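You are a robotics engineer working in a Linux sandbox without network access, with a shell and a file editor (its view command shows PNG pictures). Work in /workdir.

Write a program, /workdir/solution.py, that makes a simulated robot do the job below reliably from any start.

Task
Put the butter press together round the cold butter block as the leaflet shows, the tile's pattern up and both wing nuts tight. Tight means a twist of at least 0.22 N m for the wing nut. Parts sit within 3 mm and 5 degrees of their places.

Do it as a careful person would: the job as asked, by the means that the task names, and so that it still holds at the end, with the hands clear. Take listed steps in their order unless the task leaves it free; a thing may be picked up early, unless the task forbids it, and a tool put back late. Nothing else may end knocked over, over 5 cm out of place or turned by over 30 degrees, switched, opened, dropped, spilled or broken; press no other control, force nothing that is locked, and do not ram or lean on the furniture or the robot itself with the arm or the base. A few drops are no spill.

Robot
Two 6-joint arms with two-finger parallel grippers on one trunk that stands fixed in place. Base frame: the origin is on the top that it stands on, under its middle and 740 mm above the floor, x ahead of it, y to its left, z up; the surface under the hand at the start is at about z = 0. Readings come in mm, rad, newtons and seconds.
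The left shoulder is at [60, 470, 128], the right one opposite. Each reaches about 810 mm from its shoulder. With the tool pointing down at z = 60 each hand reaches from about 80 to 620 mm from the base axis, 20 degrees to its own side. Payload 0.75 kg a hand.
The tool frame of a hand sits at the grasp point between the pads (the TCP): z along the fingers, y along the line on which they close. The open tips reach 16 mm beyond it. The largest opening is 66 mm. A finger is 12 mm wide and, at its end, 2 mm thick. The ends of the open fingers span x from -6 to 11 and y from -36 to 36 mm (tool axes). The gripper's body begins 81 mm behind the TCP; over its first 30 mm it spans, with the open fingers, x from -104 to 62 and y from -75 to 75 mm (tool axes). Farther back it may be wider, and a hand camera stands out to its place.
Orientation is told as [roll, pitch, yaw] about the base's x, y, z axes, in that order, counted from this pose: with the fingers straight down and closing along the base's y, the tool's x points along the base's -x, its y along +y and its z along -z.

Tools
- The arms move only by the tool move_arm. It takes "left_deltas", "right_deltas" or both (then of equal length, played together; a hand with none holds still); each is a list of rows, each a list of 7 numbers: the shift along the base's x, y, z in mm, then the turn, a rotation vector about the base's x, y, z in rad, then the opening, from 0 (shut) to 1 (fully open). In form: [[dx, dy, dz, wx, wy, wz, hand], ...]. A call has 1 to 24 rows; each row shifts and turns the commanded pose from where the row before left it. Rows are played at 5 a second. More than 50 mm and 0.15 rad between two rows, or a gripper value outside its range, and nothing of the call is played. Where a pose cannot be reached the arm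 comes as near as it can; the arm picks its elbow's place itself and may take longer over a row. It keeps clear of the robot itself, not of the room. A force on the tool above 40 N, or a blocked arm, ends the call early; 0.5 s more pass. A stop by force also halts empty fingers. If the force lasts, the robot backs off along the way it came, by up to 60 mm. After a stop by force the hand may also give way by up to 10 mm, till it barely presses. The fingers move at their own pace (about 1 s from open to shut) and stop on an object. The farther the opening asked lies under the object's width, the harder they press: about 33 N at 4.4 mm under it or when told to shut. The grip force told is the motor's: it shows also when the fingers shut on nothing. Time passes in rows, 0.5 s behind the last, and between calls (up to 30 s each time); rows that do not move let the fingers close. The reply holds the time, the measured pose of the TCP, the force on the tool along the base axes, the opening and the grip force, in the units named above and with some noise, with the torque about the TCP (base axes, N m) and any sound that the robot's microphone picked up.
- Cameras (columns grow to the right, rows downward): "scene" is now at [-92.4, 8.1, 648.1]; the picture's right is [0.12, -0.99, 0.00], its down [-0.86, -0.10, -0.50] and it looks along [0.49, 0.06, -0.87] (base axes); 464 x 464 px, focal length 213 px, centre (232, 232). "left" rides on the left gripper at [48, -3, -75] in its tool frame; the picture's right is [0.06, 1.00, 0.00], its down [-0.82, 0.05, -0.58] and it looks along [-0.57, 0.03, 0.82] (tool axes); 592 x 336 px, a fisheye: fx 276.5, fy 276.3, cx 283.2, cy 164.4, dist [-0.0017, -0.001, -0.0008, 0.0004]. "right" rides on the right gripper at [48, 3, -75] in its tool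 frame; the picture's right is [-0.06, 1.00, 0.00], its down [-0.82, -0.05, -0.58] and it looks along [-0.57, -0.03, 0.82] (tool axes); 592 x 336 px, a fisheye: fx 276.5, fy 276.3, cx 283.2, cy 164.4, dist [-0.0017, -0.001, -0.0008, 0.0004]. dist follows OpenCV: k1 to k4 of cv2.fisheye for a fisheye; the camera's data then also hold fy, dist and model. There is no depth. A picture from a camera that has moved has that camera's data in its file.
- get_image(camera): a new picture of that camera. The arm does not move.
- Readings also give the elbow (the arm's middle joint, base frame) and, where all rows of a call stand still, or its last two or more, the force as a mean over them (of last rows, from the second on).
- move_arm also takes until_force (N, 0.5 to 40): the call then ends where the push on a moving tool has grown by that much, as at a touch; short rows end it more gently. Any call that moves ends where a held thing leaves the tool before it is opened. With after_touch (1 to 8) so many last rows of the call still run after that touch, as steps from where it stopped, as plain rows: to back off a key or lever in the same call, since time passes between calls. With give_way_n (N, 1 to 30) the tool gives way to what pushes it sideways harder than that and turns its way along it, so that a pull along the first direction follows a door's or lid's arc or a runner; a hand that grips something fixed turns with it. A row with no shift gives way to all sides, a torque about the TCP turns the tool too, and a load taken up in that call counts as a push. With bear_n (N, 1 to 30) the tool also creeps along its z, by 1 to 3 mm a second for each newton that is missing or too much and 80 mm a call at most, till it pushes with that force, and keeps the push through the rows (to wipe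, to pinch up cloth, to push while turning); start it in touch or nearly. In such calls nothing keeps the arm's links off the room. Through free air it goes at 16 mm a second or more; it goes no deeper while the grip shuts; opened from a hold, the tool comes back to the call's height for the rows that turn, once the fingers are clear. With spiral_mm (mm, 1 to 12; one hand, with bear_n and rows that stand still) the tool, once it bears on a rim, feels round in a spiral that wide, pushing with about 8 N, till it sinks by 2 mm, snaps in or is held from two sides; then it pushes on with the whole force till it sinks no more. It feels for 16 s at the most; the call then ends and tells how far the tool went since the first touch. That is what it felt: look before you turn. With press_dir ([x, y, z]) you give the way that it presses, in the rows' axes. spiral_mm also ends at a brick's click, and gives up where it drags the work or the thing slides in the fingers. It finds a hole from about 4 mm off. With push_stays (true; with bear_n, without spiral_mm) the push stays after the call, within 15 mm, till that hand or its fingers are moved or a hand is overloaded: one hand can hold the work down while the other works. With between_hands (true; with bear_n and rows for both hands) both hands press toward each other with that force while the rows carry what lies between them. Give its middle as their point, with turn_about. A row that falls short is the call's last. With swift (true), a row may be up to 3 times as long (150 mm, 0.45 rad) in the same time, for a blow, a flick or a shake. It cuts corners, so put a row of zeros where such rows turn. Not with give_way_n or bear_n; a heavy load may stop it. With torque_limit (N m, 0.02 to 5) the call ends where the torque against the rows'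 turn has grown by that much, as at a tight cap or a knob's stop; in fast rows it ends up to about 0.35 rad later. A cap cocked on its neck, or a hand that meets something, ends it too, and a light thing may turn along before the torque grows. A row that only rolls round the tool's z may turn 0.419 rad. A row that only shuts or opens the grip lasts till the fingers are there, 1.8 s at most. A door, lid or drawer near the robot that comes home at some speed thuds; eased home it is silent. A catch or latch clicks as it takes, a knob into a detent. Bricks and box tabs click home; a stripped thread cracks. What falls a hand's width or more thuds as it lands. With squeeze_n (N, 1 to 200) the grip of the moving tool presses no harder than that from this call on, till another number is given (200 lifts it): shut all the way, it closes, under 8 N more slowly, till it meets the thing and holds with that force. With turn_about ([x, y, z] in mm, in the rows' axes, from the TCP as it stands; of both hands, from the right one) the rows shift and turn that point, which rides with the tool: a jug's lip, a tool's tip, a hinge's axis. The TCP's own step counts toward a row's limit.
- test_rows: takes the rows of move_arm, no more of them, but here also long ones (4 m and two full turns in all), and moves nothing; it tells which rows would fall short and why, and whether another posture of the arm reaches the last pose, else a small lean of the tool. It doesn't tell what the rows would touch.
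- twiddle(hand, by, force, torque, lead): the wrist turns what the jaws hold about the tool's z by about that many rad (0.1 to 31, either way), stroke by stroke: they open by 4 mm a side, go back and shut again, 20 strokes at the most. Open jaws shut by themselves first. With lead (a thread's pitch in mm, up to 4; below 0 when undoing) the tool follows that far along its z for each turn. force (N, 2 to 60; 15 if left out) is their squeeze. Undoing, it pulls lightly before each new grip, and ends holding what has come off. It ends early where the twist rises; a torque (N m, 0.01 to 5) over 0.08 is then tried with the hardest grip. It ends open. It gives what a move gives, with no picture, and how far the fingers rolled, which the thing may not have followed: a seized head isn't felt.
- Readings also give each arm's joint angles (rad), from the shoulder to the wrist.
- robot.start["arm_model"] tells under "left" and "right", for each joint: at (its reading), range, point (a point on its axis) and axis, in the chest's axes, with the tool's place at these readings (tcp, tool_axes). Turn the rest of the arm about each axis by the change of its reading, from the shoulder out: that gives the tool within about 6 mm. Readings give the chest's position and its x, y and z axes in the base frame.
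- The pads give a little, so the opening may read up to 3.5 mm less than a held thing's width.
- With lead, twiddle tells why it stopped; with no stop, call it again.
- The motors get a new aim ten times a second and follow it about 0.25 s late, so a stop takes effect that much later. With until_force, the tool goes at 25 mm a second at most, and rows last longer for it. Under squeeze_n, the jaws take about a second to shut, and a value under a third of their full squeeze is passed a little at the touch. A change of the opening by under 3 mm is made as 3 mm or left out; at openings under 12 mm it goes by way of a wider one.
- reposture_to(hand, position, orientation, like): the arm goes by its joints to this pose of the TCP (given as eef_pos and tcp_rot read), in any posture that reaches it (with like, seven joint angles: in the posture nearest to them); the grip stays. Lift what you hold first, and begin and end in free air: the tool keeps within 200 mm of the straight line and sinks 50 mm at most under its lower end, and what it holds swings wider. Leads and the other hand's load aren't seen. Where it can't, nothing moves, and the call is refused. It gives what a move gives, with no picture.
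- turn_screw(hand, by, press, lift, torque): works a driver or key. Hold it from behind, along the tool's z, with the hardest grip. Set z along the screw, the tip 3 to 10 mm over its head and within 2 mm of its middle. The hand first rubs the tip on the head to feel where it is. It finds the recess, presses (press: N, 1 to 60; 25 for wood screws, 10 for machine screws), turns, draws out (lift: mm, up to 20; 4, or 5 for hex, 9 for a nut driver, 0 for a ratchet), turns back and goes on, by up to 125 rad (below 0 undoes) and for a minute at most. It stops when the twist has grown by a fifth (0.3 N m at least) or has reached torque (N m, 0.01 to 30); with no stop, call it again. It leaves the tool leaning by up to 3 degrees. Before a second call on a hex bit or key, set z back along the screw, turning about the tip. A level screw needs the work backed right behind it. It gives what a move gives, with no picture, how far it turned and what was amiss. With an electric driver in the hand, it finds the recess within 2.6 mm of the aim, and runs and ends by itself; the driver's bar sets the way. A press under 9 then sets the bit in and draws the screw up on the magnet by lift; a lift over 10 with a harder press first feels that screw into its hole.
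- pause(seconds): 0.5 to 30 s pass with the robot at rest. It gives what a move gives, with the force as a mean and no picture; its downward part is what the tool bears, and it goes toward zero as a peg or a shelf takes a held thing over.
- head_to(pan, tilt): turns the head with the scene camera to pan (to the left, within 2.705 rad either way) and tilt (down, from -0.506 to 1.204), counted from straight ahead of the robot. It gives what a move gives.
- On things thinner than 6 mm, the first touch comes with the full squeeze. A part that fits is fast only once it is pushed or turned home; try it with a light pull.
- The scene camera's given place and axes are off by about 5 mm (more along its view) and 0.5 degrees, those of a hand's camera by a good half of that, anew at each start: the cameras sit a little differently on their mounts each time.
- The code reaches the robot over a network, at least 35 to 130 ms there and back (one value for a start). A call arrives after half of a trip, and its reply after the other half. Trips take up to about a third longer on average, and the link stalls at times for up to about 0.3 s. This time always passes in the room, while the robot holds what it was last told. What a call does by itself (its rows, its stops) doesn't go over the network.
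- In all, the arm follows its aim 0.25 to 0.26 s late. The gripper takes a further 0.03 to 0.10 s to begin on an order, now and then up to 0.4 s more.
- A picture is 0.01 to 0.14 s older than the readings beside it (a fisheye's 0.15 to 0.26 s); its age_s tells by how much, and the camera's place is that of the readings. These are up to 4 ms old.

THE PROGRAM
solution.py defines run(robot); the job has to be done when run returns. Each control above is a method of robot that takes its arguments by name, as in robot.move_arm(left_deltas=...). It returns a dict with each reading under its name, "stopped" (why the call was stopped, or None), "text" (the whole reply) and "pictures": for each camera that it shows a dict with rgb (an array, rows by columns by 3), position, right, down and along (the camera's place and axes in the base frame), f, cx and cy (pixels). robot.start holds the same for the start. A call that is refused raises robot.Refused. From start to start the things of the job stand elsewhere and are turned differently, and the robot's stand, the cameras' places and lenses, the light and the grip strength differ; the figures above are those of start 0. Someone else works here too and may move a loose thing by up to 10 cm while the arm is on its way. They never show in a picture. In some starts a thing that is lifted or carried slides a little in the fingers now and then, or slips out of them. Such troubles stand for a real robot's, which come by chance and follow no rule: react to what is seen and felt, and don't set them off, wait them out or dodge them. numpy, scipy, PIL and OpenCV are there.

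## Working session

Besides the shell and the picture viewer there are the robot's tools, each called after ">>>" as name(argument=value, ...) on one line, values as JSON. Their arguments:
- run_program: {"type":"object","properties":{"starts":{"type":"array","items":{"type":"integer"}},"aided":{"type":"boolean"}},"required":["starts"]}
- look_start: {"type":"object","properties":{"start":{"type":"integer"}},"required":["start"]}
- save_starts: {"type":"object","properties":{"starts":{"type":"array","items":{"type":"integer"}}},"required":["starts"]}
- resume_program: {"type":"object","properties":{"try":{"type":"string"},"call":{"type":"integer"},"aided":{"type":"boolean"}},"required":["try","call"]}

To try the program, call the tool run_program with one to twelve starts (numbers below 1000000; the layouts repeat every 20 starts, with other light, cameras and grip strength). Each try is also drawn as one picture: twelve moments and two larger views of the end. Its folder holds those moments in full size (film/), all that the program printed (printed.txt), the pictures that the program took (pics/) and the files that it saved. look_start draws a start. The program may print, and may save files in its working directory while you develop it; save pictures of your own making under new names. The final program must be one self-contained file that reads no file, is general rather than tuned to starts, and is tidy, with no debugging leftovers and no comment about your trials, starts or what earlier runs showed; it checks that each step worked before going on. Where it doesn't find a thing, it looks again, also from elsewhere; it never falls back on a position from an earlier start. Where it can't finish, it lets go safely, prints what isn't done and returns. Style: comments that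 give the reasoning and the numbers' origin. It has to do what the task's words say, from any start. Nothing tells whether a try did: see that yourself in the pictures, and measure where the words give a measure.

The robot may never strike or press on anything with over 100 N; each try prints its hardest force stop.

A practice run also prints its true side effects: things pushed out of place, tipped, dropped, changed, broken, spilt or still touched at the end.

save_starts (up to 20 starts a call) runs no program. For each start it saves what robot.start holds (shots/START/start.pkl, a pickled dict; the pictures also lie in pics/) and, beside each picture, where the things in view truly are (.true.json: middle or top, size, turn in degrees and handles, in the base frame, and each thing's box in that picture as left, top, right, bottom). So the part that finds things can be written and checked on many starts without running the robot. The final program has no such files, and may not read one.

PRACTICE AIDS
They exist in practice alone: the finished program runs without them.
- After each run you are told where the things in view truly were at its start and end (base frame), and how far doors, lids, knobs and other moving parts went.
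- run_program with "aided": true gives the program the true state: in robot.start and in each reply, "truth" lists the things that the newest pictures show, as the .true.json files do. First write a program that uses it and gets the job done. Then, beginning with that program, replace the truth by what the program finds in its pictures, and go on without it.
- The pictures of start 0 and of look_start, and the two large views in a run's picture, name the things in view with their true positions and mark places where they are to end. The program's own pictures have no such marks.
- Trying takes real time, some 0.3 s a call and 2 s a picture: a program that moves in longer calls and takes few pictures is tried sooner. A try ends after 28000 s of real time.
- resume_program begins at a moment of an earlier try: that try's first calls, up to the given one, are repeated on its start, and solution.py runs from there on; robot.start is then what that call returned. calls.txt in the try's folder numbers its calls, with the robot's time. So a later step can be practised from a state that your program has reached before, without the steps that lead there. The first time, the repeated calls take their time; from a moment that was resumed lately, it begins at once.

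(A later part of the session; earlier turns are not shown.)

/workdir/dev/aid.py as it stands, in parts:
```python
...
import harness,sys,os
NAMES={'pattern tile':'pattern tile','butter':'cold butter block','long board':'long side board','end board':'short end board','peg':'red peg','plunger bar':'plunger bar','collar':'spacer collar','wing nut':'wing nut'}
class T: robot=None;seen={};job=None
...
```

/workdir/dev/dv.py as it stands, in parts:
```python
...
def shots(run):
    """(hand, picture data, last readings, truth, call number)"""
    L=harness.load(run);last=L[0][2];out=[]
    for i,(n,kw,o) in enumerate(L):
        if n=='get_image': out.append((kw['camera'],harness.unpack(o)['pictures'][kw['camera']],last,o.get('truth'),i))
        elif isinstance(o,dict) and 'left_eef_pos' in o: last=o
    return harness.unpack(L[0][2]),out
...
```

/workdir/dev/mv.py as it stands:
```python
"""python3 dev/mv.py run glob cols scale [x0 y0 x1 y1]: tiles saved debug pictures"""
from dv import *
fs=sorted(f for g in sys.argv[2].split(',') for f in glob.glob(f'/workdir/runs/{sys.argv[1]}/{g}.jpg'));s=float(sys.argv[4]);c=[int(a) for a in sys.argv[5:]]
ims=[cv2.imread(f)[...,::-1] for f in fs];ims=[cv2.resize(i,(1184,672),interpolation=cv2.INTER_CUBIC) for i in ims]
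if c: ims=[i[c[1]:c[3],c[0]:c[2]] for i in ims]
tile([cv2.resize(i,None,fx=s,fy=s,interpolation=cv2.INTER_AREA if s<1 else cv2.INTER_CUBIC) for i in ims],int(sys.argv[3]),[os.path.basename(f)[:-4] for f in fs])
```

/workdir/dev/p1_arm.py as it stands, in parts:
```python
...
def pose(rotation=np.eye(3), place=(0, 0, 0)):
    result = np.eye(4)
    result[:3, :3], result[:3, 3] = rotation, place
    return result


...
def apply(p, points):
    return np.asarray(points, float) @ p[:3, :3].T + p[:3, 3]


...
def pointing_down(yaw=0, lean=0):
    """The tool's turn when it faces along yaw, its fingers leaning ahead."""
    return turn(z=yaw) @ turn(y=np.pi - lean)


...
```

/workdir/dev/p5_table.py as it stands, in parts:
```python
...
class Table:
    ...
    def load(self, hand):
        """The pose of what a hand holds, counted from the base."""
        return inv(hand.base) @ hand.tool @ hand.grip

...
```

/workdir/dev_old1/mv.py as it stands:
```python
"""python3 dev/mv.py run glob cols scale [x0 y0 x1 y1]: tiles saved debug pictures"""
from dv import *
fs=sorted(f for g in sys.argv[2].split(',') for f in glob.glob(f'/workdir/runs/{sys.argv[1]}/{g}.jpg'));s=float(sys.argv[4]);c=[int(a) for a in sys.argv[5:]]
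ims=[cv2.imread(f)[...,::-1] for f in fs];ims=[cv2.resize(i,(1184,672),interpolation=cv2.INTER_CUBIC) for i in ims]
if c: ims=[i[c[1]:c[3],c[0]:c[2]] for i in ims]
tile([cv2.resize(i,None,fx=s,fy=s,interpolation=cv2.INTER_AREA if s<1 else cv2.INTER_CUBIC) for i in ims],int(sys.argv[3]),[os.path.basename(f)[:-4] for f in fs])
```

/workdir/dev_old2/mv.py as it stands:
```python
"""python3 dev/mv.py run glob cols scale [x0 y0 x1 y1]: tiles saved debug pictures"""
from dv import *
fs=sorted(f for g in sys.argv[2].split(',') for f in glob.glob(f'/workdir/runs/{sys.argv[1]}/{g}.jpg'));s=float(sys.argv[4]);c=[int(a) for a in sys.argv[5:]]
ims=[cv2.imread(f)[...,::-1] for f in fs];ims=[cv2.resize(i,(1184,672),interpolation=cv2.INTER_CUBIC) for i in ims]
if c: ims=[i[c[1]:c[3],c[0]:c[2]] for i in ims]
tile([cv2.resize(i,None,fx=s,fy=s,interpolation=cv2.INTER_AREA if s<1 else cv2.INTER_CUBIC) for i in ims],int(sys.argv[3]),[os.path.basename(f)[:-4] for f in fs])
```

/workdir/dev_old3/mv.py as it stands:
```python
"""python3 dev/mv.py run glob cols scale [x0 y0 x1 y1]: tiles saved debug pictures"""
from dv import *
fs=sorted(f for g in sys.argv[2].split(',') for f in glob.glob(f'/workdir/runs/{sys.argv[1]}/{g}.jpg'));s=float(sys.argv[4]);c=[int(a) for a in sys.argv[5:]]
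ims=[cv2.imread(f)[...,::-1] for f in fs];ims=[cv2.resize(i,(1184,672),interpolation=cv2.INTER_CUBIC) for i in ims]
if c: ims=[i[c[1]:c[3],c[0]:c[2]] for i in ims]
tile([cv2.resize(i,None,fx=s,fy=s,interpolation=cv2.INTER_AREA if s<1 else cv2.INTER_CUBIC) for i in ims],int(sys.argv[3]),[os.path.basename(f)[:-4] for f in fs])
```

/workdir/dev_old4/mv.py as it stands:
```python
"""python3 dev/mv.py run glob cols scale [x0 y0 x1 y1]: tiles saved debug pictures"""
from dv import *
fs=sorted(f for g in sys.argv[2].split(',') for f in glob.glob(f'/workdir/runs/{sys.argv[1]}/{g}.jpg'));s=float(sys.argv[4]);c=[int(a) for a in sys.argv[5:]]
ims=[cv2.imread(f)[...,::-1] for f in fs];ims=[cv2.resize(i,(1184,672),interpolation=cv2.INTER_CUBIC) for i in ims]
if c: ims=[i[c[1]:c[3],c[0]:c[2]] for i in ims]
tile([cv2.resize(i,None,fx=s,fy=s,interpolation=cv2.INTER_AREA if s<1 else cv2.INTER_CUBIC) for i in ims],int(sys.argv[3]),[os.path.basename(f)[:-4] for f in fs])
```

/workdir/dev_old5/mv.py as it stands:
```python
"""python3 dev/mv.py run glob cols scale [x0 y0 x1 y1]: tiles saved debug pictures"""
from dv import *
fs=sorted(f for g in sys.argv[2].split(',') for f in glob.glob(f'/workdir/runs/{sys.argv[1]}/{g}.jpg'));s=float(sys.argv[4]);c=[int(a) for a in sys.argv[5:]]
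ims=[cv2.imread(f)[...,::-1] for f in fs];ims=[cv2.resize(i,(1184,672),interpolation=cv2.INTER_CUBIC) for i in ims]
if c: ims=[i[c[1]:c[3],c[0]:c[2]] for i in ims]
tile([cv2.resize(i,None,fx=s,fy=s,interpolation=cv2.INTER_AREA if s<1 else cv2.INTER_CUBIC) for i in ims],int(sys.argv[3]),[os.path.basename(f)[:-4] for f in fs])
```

```bash
cd /workdir; cat > dev/t52.py <<'E'
"""wing-tip pinches: lean, depth, outcome"""
from aid import *
import glob
for d in sorted(glob.glob('/workdir/runs/03[6-9]_*')):
    run=d.split('/')[-1];L=harness.load(run);tr=[]
    for i,(n,kw,o) in enumerate(L[:-3]):
        if not isinstance(o,dict): continue
        if o.get('pictures') and o.get('truth'): tr=o['truth']
        if 'squeeze_n' in kw and 'right_deltas' in kw and 40<o['right_gripper_width']<44.5:
            R=pose(Rotation.from_euler('xyz',o['right_tcp_rot']).as_matrix(),o['right_eef_pos'])@pointing_down()
            ns=[t for t in tr if t['name']=='wing nut']
            if not ns: continue
            t=min(ns,key=lambda t:np.linalg.norm(t['centre']-apply(R,(4,0,17))))
            if np.linalg.norm(t['centre']-apply(R,(4,0,17)))>35: continue
            out=''
            for k in range(1,7):
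                if i+k<len(L) and isinstance(L[i+k][2],dict) and L[i+k][0]=='move_arm':
                    p=L[i+k][2];out+=f" {p['right_gripper_width']}"
                    if p['stopped']: out+=' STOP'+p['stopped'][14:17]+f" dz{p['right_eef_pos'][2]-o['right_eef_pos'][2]:.0f}";break
                    if L[i+k][1].get('right_deltas',[[0]])[-1][-1]>0: break
            prev=[L[i-k][2]['right_eef_pos'][2] for k in (4,3,2,1) if L[i-k][0]=='move_arm']
            print(run[:3],run[-2:],i,kw['squeeze_n'],'lean',round(np.arcsin(-R[2,0]),2),'roll',round(R[2,1],2),'w',o['right_gripper_width'],'g',o['right_grip_force'],'nutz',t['centre'][2],'dz',(np.array(prev)-o['right_eef_pos'][2]).round(1),'Fz',o['right_wrist_force'][2],out)
E
cd dev; python3 t52.py
```

```text
038 42 706 12 lean -0.59 roll 0.01 w 41.6 g 11.5 nutz 17.0 dz [ 1.4  0.5 -0.4 -0.5] Fz 3.8  0.0 STOP 5  dz17
038 42 737 12 lean -0.59 roll 0.0 w 41.9 g 11.2 nutz 17.0 dz [ 0.7  0.  -0.1 -0.1] Fz 2.5  41.9 41.9 41.9 41.9 16.9 STOP 5  dz5
038 42 767 200 lean -0.0 roll -0.01 w 40.8 g 29.6 nutz 21.0 dz [34.7 22.6  2. ] Fz 0.2  40.8 40.8 39.5 39.5 39.5
038 42 836 200 lean 0.01 roll -0.0 w 42.6 g 29.4 nutz 13.0 dz [15.5  9.2  1.2] Fz 4.6  42.6 42.6 42.4 42.4 42.4
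038 42 1007 12 lean -0.59 roll 0.01 w 42.1 g 10.4 nutz 17.0 dz [0.8 0.6 0.  0. ] Fz 2.7  42.1 42.1 42.1 42.1 27.3 STOP 5  dz6
038 42 1035 200 lean -0.01 roll -0.01 w 40.8 g 29.8 nutz 21.0 dz [34.8 23.3  1.4] Fz 4.0  40.8 40.8 40.8 40.8 40.8
038 42 1060 200 lean 0.01 roll -0.02 w 40.8 g 29.8 nutz 138.0 dz [27.2 26.9 26.9  0.2] Fz 0.6  40.8 55.9
038 42 1066 200 lean -0.01 roll -0.01 w 40.8 g 30.1 nutz 137.0 dz [ 0.2 -1.1 -0.8] Fz 0.0  40.8 55.9
038 42 1072 200 lean -0.01 roll -0.01 w 41.1 g 30.0 nutz 137.0 dz [ 0.  -0.8  0. ] Fz 0.4  40.8 55.9
038 42 1078 200 lean -0.01 roll -0.02 w 41.1 g 29.9 nutz 136.0 dz [ 0.2  0.4 -0.3] Fz -0.2  41.1 55.9
038 42 1084 200 lean -0.01 roll -0.01 w 41.1 g 30.4 nutz 136.0 dz [ 0.1 -1.2  0. ] Fz 0.3  41.1 56.2
038 42 1090 200 lean -0.01 roll -0.01 w 40.8 g 29.8 nutz 135.0 dz [ 0.6 -0.6 -0.3] Fz 0.5  40.8 55.9
038 42 1096 200 lean -0.01 roll -0.01 w 41.1 g 29.7 nutz 134.0 dz [ 0.3  0.  -0.4] Fz -0.6  41.1 55.9
038 42 1102 200 lean -0.01 roll -0.02 w 41.1 g 30.0 nutz 134.0 dz [ 0.2 -1.3 -0.1] Fz 1.0  40.8 55.9
038 42 1108 200 lean -0.01 roll -0.01 w 40.8 g 30.4 nutz 133.0 dz [0.3 0.9 0.2] Fz 0.2  40.8 55.9
038 42 1114 200 lean -0.01 roll -0.02 w 41.1 g 30.2 nutz 132.0 dz [-0.4 -0.6  0.2] Fz 0.8  40.8 55.9
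038 42 1120 200 lean -0.01 roll -0.02 w 41.1 g 30.0 nutz 132.0 dz [ 0.  -0.6  0.2] Fz -0.8  41.1 55.9
038 42 1126 200 lean -0.01 roll -0.01 w 40.8 g 29.8 nutz 131.0 dz [ 0.2 -0.4 -0.2] Fz 0.1  40.8 55.9
038 42 1132 200 lean -0.01 roll -0.01 w 41.1 g 30.1 nutz 131.0 dz [-0.3 -0.2  0. ] Fz -0.3  41.1 41.1 55.9
038 42 1139 200 lean -0.01 roll -0.01 w 40.8 g 29.9 nutz 130.0 dz [1.7 0.3 0.2] Fz 0.1  40.8 55.9
038 42 1150 200 lean 0.0 roll -0.02 w 40.8 g 29.9 nutz 138.0 dz [25.2 26.  26.2 -0.1] Fz 0.8  40.8 55.6
038 42 1156 200 lean -0.01 roll -0.02 w 42.6 g 29.6 nutz 138.0 dz [-9.5 -8.3 -1.4] Fz 0.7  42.6 55.6
038 42 1162 200 lean -0.01 roll -0.0 w 40.8 g 30.0 nutz 137.0 dz [ 8.1 -1.1 -0.1] Fz 0.2  40.8 55.6
038 42 1168 200 lean -0.02 roll -0.01 w 41.1 g 30.1 nutz 136.0 dz [-1.2  0.  -0.6] Fz -0.2  41.1 56.2
038 42 1174 200 lean -0.02 roll -0.01 w 40.6 g 30.0 nutz 136.0 dz [2.  1.7 0.2] Fz -2.7  40.6 55.6
038 42 1180 200 lean -0.01 roll -0.01 w 41.1 g 29.8 nutz 135.0 dz [ 2.2 -2.9 -0.5] Fz 0.7  41.1 56.2
038 42 1186 200 lean -0.01 roll -0.01 w 41.1 g 30.0 nutz 134.0 dz [ 3.6 -0.9  0. ] Fz -0.3  41.1 56.2
038 42 1192 200 lean -0.01 roll -0.01 w 40.8 g 30.0 nutz 134.0 dz [1.  0.1 0.7] Fz -0.1  40.8 55.9
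038 42 1198 200 lean -0.02 roll -0.01 w 41.1 g 29.6 nutz 133.0 dz [-0.5 -0.5 -0.2] Fz 0.4  41.1 55.9
038 42 1204 200 lean -0.01 roll -0.01 w 41.1 g 30.4 nutz 133.0 dz [ 2.7 -1.3  0.4] Fz 0.9  40.8 55.9
038 42 1210 200 lean -0.01 roll -0.01 w 40.8 g 29.8 nutz 132.0 dz [2.  0.4 0.2] Fz 0.1  40.8 55.9
038 42 1216 200 lean -0.01 roll -0.01 w 41.1 g 30.1 nutz 131.0 dz [-0.6 -1.2 -0.2] Fz 0.0  41.1 56.2
038 42 1222 200 lean -0.02 roll -0.01 w 41.1 g 29.8 nutz 131.0 dz [ 0.  -0.2 -0.1] Fz 0.7  41.1 41.1 STOP 16 dz-1
039 61 624 12 lean 0.72 roll -0.18 w 42.6 g 12.6 nutz 17.0 dz [ 1.1  0.8 -0.2 -0.2] Fz 2.6  12.2 STOP 5  dz13
039 61 672 12 lean 0.74 roll -0.03 w 41.8 g 12.3 nutz 17.0 dz [1.9 1.7 0.1 0.1] Fz 3.6  14.1 STOP 4  dz12
039 61 720 12 lean 0.72 roll -0.18 w 42.6 g 12.3 nutz 17.0 dz [1.6 1.5 0.2 0.2] Fz 3.6  15.6 STOP 4  dz12
039 61 752 12 lean -0.44 roll 0.0 w 41.8 g 11.0 nutz 17.0 dz [ 0.3 -0.2 -0.2 -0.2] Fz 1.6  12.5 STOP 4  dz13
039 61 783 12 lean 0.64 roll -0.05 w 42.9 g 12.1 nutz 16.0 dz [2.4 1.1 0.1 0. ] Fz 1.9  42.9 42.9 42.9 42.9 42.9
039 61 857 12 lean 0.74 roll -0.03 w 41.4 g 11.9 nutz 17.0 dz [ 1.6  1.  -0.2 -0.2] Fz 3.7  6.1 STOP 4  dz11
039 63 748 200 lean 0.59 roll -0.06 w 42.3 g 33.1 nutz 10.0 dz [23.3 18.6  0. ] Fz 5.0  42.3 42.3 42.3 42.3 42.3
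039 63 881 12 lean 0.69 roll 0.36 w 41.8 g 9.6 nutz 17.0 dz [2.  0.7 0.6 0.6] Fz 1.0  41.8 41.7 35.2 STOP 7  dz13
039 64 548 12 lean -0.56 roll -0.12 w 42.8 g 10.6 nutz 17.0 dz [1.  0.2 0.1 0.2] Fz 4.8  42.8 42.8 42.8 42.8 42.8
039 64 615 12 lean -0.61 roll -0.01 w 41.8 g 11.2 nutz 17.0 dz [0.4 0.3 0.2 0.1] Fz 2.9  41.8 41.8 41.8 41.8 41.8
039 66 638 12 lean -0.73 roll -0.04 w 41.8 g 11.4 nutz 17.0 dz [0.6 0.1 0.  0. ] Fz 4.6  18.7 STOP 5  dz16
039 66 669 12 lean -0.73 roll -0.05 w 41.8 g 11.9 nutz 17.0 dz [ 0.4 -0.3 -0.3 -0.4] Fz 0.2  41.8 41.8 41.8 41.8 41.8
039 66 723 12 lean 0.48 roll -0.03 w 42.0 g 9.6 nutz 17.0 dz [ 1.4  1.3  0.  -0.1] Fz 3.4  42.0 42.0 42.0 42.0 17.8 STOP 5  dz1
039 67 572 12 lean -0.64 roll 0.17 w 42.6 g 9.1 nutz 17.0 dz [1.2 0.3 0.3 0.3] Fz 1.0  42.6 42.6 42.6 42.6 42.6
039 67 682 12 lean -0.58 roll -0.33 w 42.9 g 10.3 nutz 17.0 dz [2.  0.6 0.6 0.7] Fz 3.9  42.9 42.9 42.9 42.9 42.9
039 68 606 12 lean -0.69 roll -0.03 w 41.7 g 10.9 nutz 17.0 dz [ 0.5 -0.4 -0.4 -0.4] Fz 2.3  16.5 STOP 5  dz14
039 68 637 12 lean -0.7 roll -0.03 w 42.0 g 10.6 nutz 17.0 dz [ 2.   0.  -0.1 -0.1] Fz 3.0  17.6 STOP 5  dz13
039 68 669 12 lean -0.7 roll -0.03 w 41.7 g 10.2 nutz 17.0 dz [-0.2 -0.3 -0.3 -0.3] Fz 2.6  14.0 STOP 5  dz13
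039 68 701 12 lean -0.5 roll -0.02 w 41.7 g 11.1 nutz 17.0 dz [1.8 1.5 0.  0.1] Fz 4.3  41.7 0.0 STOP 10 dz71
039 68 732 200 lean -0.6 roll -0.02 w 42.6 g 22.5 nutz 16.0 dz [25.2 21.1  1.2] Fz 4.7  42.6 42.6 42.6 42.6 42.6
039 68 782 12 lean -0.69 roll -0.01 w 41.7 g 10.9 nutz 17.0 dz [-0.6 -0.7 -0.7 -0.7] Fz 2.4  19.9 STOP 5  dz11
039 68 813 12 lean -0.59 roll -0.0 w 41.7 g 10.9 nutz 17.0 dz [ 1.   0.3 -0.1 -0.2] Fz 4.0  41.7 41.7 41.7 41.7 49.8
039 70 538 12 lean -0.62 roll -0.02 w 41.8 g 9.6 nutz 17.0 dz [0.9 0.8 0.1 0. ] Fz 2.5  25.6 STOP 5  dz17
039 70 568 12 lean -0.63 roll -0.02 w 41.6 g 9.8 nutz 17.0 dz [ 0.4 -0.2 -0.3 -0.2] Fz 2.7  23.6 STOP 5  dz14
039 70 617 12 lean 0.78 roll 0.19 w 42.8 g 9.8 nutz 17.0 dz [1.7 0.6 0.3 0.3] Fz 2.2  25.6 STOP 5  dz16
039 70 648 12 lean -0.5 roll -0.04 w 42.0 g 9.9 nutz 17.0 dz [ 0.  -0.1 -0.1  0. ] Fz 2.0  42.0 42.0 42.0 30.8 STOP 5  dz10
039 71 617 200 lean -0.47 roll -0.43 w 42.7 g 21.0 nutz 16.0 dz [18.  21.4  1.5] Fz 2.2  42.7 42.7 42.7 42.7 42.7
039 71 673 200 lean 0.64 roll -0.02 w 42.7 g 20.9 nutz 9.0 dz [27.6 21.   0.3] Fz 3.8  42.7 42.7 42.7 42.7 42.7
```

```bash
cd /workdir; grep -n -B7 "the base is not where" runs/039_start63/out.txt runs/039_start71/out.txt | cut -c15-190 | head -40; grep -n "^== wing" runs/039_start63/out.txt; ls runs/039_start63 | grep m_09 | tr '\n' ' '
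```

```text
63/out.txt-320- hover -1.2 [-201.5    0.3   -2.5    1.2    2.8   16.7]
63/out.txt-321- press [-201.2   -1.2   -6.     1.     3.    10.6] [ 4.7 10.2  2.2]
63/out.txt-322-   9.2(4.4,4.7) 10.4(0.1,3.4) 9.1(3.3,3.0) 10.1(-0.3,6.0) 9.9(2.6,6.4) 8.1(-1.9,12.8) -3.8(2.3,17.4)
63/out.txt-323- -> [  1.3 -15.8   0.4   1.5  16.2  -1.3]
63/out.txt-324-  base right 0.6 [-0.3  2.   1.4  1.2  0.9  1.7]
63/out.txt-325- held 0.56 0.8 [-36.7 214.6  50.7  -0.3  -0.2  -1.4]
63/out.txt-326-  base right 0.33 [0.7 0.7 2.1 2.2 1.4 0.1]
63/out.txt:327:Trouble: the base is not where it was.

63/out.txt-351-  base right 0.45 [ 0.9  0.7  1.   3.1  0.5 -0. ]
63/out.txt-352- held 0.37 0.74 [-3.   8.   2.9  1.   0.2 -0.7]
63/out.txt-353- hover 1.5 [-197.    -3.8   -2.5   -0.6    3.4   18.1]
63/out.txt-354- press [-196.8   -3.8   -3.    -0.4    3.5   10.3] [1.5 2.3 2. ]
63/out.txt-355-   7.0(2.5,3.1) 7.2(-0.4,3.7) 6.1(4.1,4.0) 7.6(-1.0,5.7) 7.3(0.8,5.9) 8.1(-2.1,7.0) 6.8(2.5,7.8) 7.0(2.3,8.0)
63/out.txt-356- -> [ -9.3 -13.7 -11.2   2.3   8.    7. ]
63/out.txt-357-  base right 0.37 [ 1.   0.8 -0.9 -0.4 -0.7  0. ]
63/out.txt:358:Trouble: the base is not where it was.

71/out.txt-147- shut 12.6 [ 4.2 -1.3 -5.  -0.8  0.6 -0.6] [-0.7 -1.2  5. ]
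71/out.txt-148- held 0.77 0.49 [  2.5 -83.7   0.    3.1   0.1   0. ]
71/out.txt-149- hover 0 [-130.1    5.9    8.5    1.5   -3.    22.4]
71/out.txt-150- press [-130.2    7.7    8.4    1.2   -3.2   17.3] [-0.1 -2.   1.6]
71/out.txt-151-   13.8(1.8,-0.3) 10.4(3.6,-1.0)
71/out.txt-152- -> [-0.5 -6.9  1.2  3.9  0.1  6.9]
71/out.txt-153-  base left 0.31 [-0.3  0.   1.3  0.3 -0.   0.1]
71/out.txt:154:Trouble: the base is not where it was.
254:== wing nut [-100.    0.] call 737 t 1409.7
267:== wing nut [-100.    0.] call 775 t 1492.8
275:== wing nut [-100.    0.] call 803 t 1553.4
291:== wing nut [100.   0.] call 848 t 1646.1
306:== wing nut [100.   0.] call 891 t 1738.9
330:== wing nut [100.   0.] call 969 t 1883.6
361:== wing nut [100.   0.] call 1044 t 2019.8
m_0903.jpg m_0905.jpg m_0910.jpg m_0917.jpg m_0934.jpg m_0948.jpg m_0953.jpg m_0958.jpg m_0971.jpg m_0973.jpg m_0976.jpg m_0983.jpg m_0993.jpg m_0998.jpg 
```

```bash
cd /workdir; sed -n '306,385p' runs/039_start63/out.txt | grep -v "seen\|grips\|near\|shut\|in hand\| lay" | cut -c1-150; grep "^leaflet" runs/039_start63/out.txt; cd dev; python3 mv.py 039_start63 'm_0917,m_0934,m_0948,m_0953' 2 0.6
```

```text
== wing nut [100.   0.] call 891 t 1738.9
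 found wing nut 0.62 [ 332. -284.   20.] 0.02 T[5,4,-1|z21 y92 t0]
  base right 0.64 [ 0.2 -0.  10.5  1.5  4.9  0.2]
 held 0.67 0.76 [-14.6 116.8   1.2  -0.5  -0.2  -0.3]
 hover 0 [-197.    -3.8    0.3    0.     3.    18.4]
 press [-196.8   -3.6   -1.8    0.3    3.    11.6] [4.9 8.9 3. ]
   10.8(0.3,2.2) 11.5(-2.3,0.1) 10.5(0.8,0.7) 10.1(-2.7,5.4) 10.1(0.6,5.3) 10.1(-3.6,11.3) 8.7(0.7,12.0) 8.3(-1.5,12.7)
 -> [ -1.6 -24.5 -12.7  -1.2  12.6   8.3]
  base right 0.53 [-0.4 -1.5  2.1 -1.8  0.9 -0. ]
 held 0.73 0.78 [ -6.3 -25.9   4.7  -0.5   0.    0.9]
 hover -1.2 [-201.5    0.3   -2.5    1.2    2.8   16.7]
 press [-201.2   -1.2   -6.     1.     3.    10.6] [ 4.7 10.2  2.2]
   9.2(4.4,4.7) 10.4(0.1,3.4) 9.1(3.3,3.0) 10.1(-0.3,6.0) 9.9(2.6,6.4) 8.1(-1.9,12.8) -3.8(2.3,17.4)
 -> [  1.3 -15.8   0.4   1.5  16.2  -1.3]
  base right 0.6 [-0.3  2.   1.4  1.2  0.9  1.7]
 held 0.56 0.8 [-36.7 214.6  50.7  -0.3  -0.2  -1.4]
  base right 0.33 [0.7 0.7 2.1 2.2 1.4 0.1]
Trouble: the base is not where it was.
== wing nut [100.   0.] call 969 t 1883.6
  base right 0.78 [ 0.5 -0.5 11.2  1.3  5.9 -0.8]
 held 0.67 0.81 [ -5.7 140.   12.8   0.2   0.   -0.1]
 hover 0 [-200.9   -3.     4.5   -0.5    3.    17.9]
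 press [-200.9   -0.7    2.4   -1.     2.8    9.6] [1.9 1.9 1.7]
   8.9(-0.2,2.9) 8.7(-1.4,2.6) 7.7(0.8,1.6) 0.8(-2.4,0.7)
 -> [ -7.7   1.5 -26.8  -2.5   0.6   0.7]
  base right 0.54 [  2.1   1.7 -10.8  -0.1   7.6  -0.6]
 held 0.63 0.79 [-3.4 77.9 30.9 -1.7 -0.   0.7]
  base right 0.42 [-0.6 -1.3 -6.6  1.6 -5.8 -0.4]
 held 0.63 0.8 [-14.6 -94.7  32.2   0.5   0.1   0.4]
 hover -1.2 [-199.4   -1.1    1.3    1.1    2.2   18.1]
 press [-197.2   -0.8   -1.     0.8    2.8   10.2] [2.  2.2 1.5]
   10.1(2.7,2.1) 10.1(1.6,2.6) 7.1(4.6,3.5) 3.2(-2.4,1.5)
 -> [ -5.8   6.3 -18.7  -2.5   1.5   3.3]
  base right 0.56 [ 1.7 -1.2  7.5 -1.4  2.8  0. ]
 held 0.37 0.74 [-4.7 52.  -2.5  1.1  0.4 -1.4]
  base right 0.45 [ 0.9  0.7  1.   3.1  0.5 -0. ]
 held 0.37 0.74 [-3.   8.   2.9  1.   0.2 -0.7]
 hover 1.5 [-197.    -3.8   -2.5   -0.6    3.4   18.1]
 press [-196.8   -3.8   -3.    -0.4    3.5   10.3] [1.5 2.3 2. ]
   7.0(2.5,3.1) 7.2(-0.4,3.7) 6.1(4.1,4.0) 7.6(-1.0,5.7) 7.3(0.8,5.9) 8.1(-2.1,7.0) 6.8(2.5,7.8) 7.0(2.3,8.0)
 -> [ -9.3 -13.7 -11.2   2.3   8.    7. ]
  base right 0.37 [ 1.   0.8 -0.9 -0.4 -0.7  0. ]
Trouble: the base is not where it was.
== wing nut [100.   0.] call 1044 t 2019.8
  base right 0.79 [0.7 0.5 9.8 1.5 5.1 0.1]
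 held 0.65 0.78 [ -7.5 -63.6 -18.6  -0.3  -0.    2.3]
 hover 0 [-204.6  -42.3  -20.3   -0.3    2.9   16.5]
 press [-204.4  -49.   -23.9    1.     2.7   11.1] [2.8 5.1 5.4]
   11.4(1.8,3.7) 11.8(1.3,1.6) 11.1(3.8,2.0) 11.1(0.7,7.0) 11.2(1.0,7.6) 11.4(-1.6,9.3) 11.3(0.2,9.5) 11.3(0.2,9.6)
 -> [-16.7 -93.7 -51.3   0.3   9.6  11.3]
 held 0.68 0.79 [ -5.8 119.7 -25.3  -0.4   0.   -0.9]
 hover -1.2 [-199.1   -0.5   -0.3    1.3    2.7   16.4]
 press [-199.8   -2.2   -3.     1.5    2.5   10.1] [ 4.9 11.6  2.7]
   10.4(1.5,2.2) 12.1(-0.3,0.4) 9.5(1.8,2.0) 9.6(-1.4,2.2) 4.9(-0.8,1.0) -1.4(-1.5,0.7)
 -> [-15.3 -27.8 -35.8  -1.5   0.6  -1.3]
 held 0.54 0.76 [ 22.3 -16.2 -53.8   0.5  -0.9  -0.5]
 sits 0.72 0.98 [  -8.3   18.7 -191.2    2.2   -0.4   -1.7] T[5,5,-1|z138 y68 t0]
== screw 0.4 call 1094 t 2111.7
  base right 0.58 [-14.7   6.7   6.9   0.9   2.6  -2. ]
  nut 0.72 [-11.9  -2.6  -0.2  -0.8] 5.86 T[6,6,-4|z138 y-101 t0]
 stroke 2.51 2.5 16.8 [ 1.6 -6.9 -3.6] 0.12 False [0. 0. 0.]
  nut 0.66 [13.6  0.8 -1.3  0.4] 5.78 T[6,6,-3|z137 y117 t0]
 stroke 3.16 3.15 16.8 [ -0.6 -10.2  -1.7] 0.07 False [0.32 0.52 0.  ]
  nut 0.62 [27.  -0.4 -0.1  1.2] 6.33 T[6,6,-3|z137 y-63 t0]
leaflet 0.73 [  1.8  -0.3  15.5 538.4  73.3   0. ] base [   0.     0.  1133.7  324.1   82.7    0.1] [-32.  -9.   1.  96. -23. -10.] [ 43.  -1.  -5. -71.  15.  -5.]
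```

View /workdir/v/a.png

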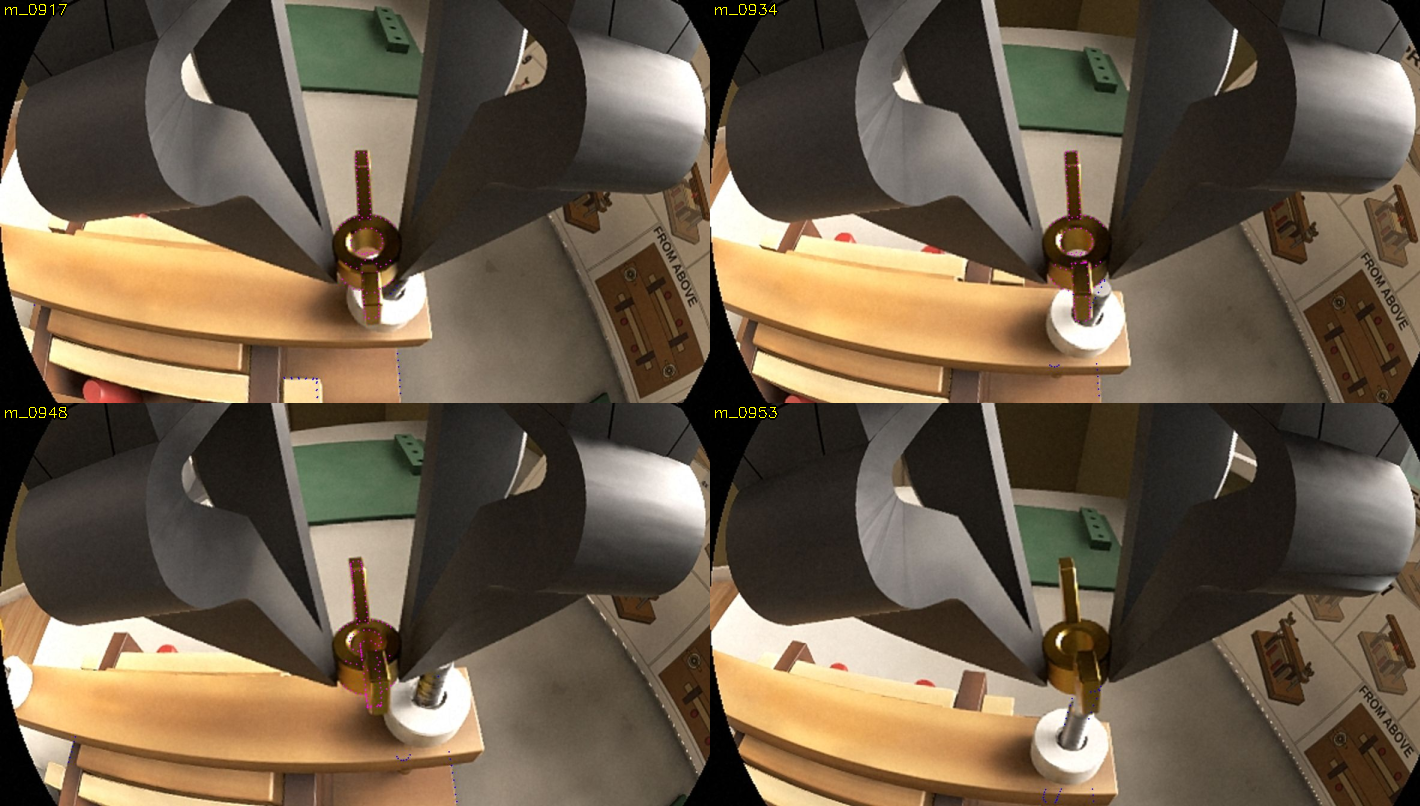

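```bash
cd /workdir; cat > dev/t53.py <<'E'
"""things that jumped while no hand was near"""
from aid import *
import glob
for d in sorted(glob.glob('/workdir/runs/03[5-9]_*')):
    run=d.split('/')[-1]
    try: L=harness.load(run)
    except Exception: continue
    last={};out=[];tcp=[]
    for i,(n,kw,o) in enumerate(L):
        if not isinstance(o,dict): continue
        if 'right_eef_pos' in o: tcp.append((i,o['right_eef_pos'],o['left_eef_pos']))
        if not(o.get('pictures') and o.get('truth')): continue
        names=[t['name'] for t in o['truth']]
        for t in o['truth']:
            seen=last.setdefault(t['name'],[]);c=np.array(t['centre'])
            cap={'red peg':4,'wing nut':2,'spacer collar':2,'long side board':2,'short end board':2}.get(t['name'],1)
            k=[s for s in seen if np.linalg.norm(s[0]-c)<8]
            if k: k[0][0]=c;k[0][1]=i;continue
            if len(seen)>=cap:
                touched=any(min(np.linalg.norm(np.subtract(a,c)),np.linalg.norm(np.subtract(b,c)))<(75 if cap>1 else 110) for j,a,b in tcp if j>i-25)
                s=min(seen,key=lambda s:np.linalg.norm(s[0]-c))
                if not touched and (cap==1 or c[2]<45): out.append(f"{t['name'][-9:]}@{s[1]}-{i}:{np.linalg.norm(s[0]-c):.0f}")
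            seen.append([c,i])
    if out: print(run,*out[:6])
E
cd dev; python3 t53.py
```

```text
035_start17 rts board@0-0:628
036_start17 rts board@3-3:628
037_start40 rts board@4-122:648
037_start48 rts board@35-46:596
037_start53 rts board@4-4:631
037_start58 rts board@158-170:639
038_start42 wing nut@782-786:148 rts board@834-862:591
038_start43 end board@203-214:37 ide board@203-214:44
038_start47 rts board@25-25:545 ide board@200-525:24
038_start49 rts board@14-87:639
038_start50 rts board@4-12:620
038_start52 ide board@150-274:111
039_start61 rts board@4-14:619
039_start64 rts board@4-12:602
039_start66 er collar@533-537:73
039_start68 rts board@100-108:596
039_start69 ress base@419-426:249 tern tile@87-426:249 ter block@114-426:86 er collar@419-426:43 er collar@419-426:97 red peg@419-426:245
039_start71 rts board@46-68:620 ress base@858-867:9 red peg@858-867:9 red peg@858-867:11 red peg@858-867:8
```

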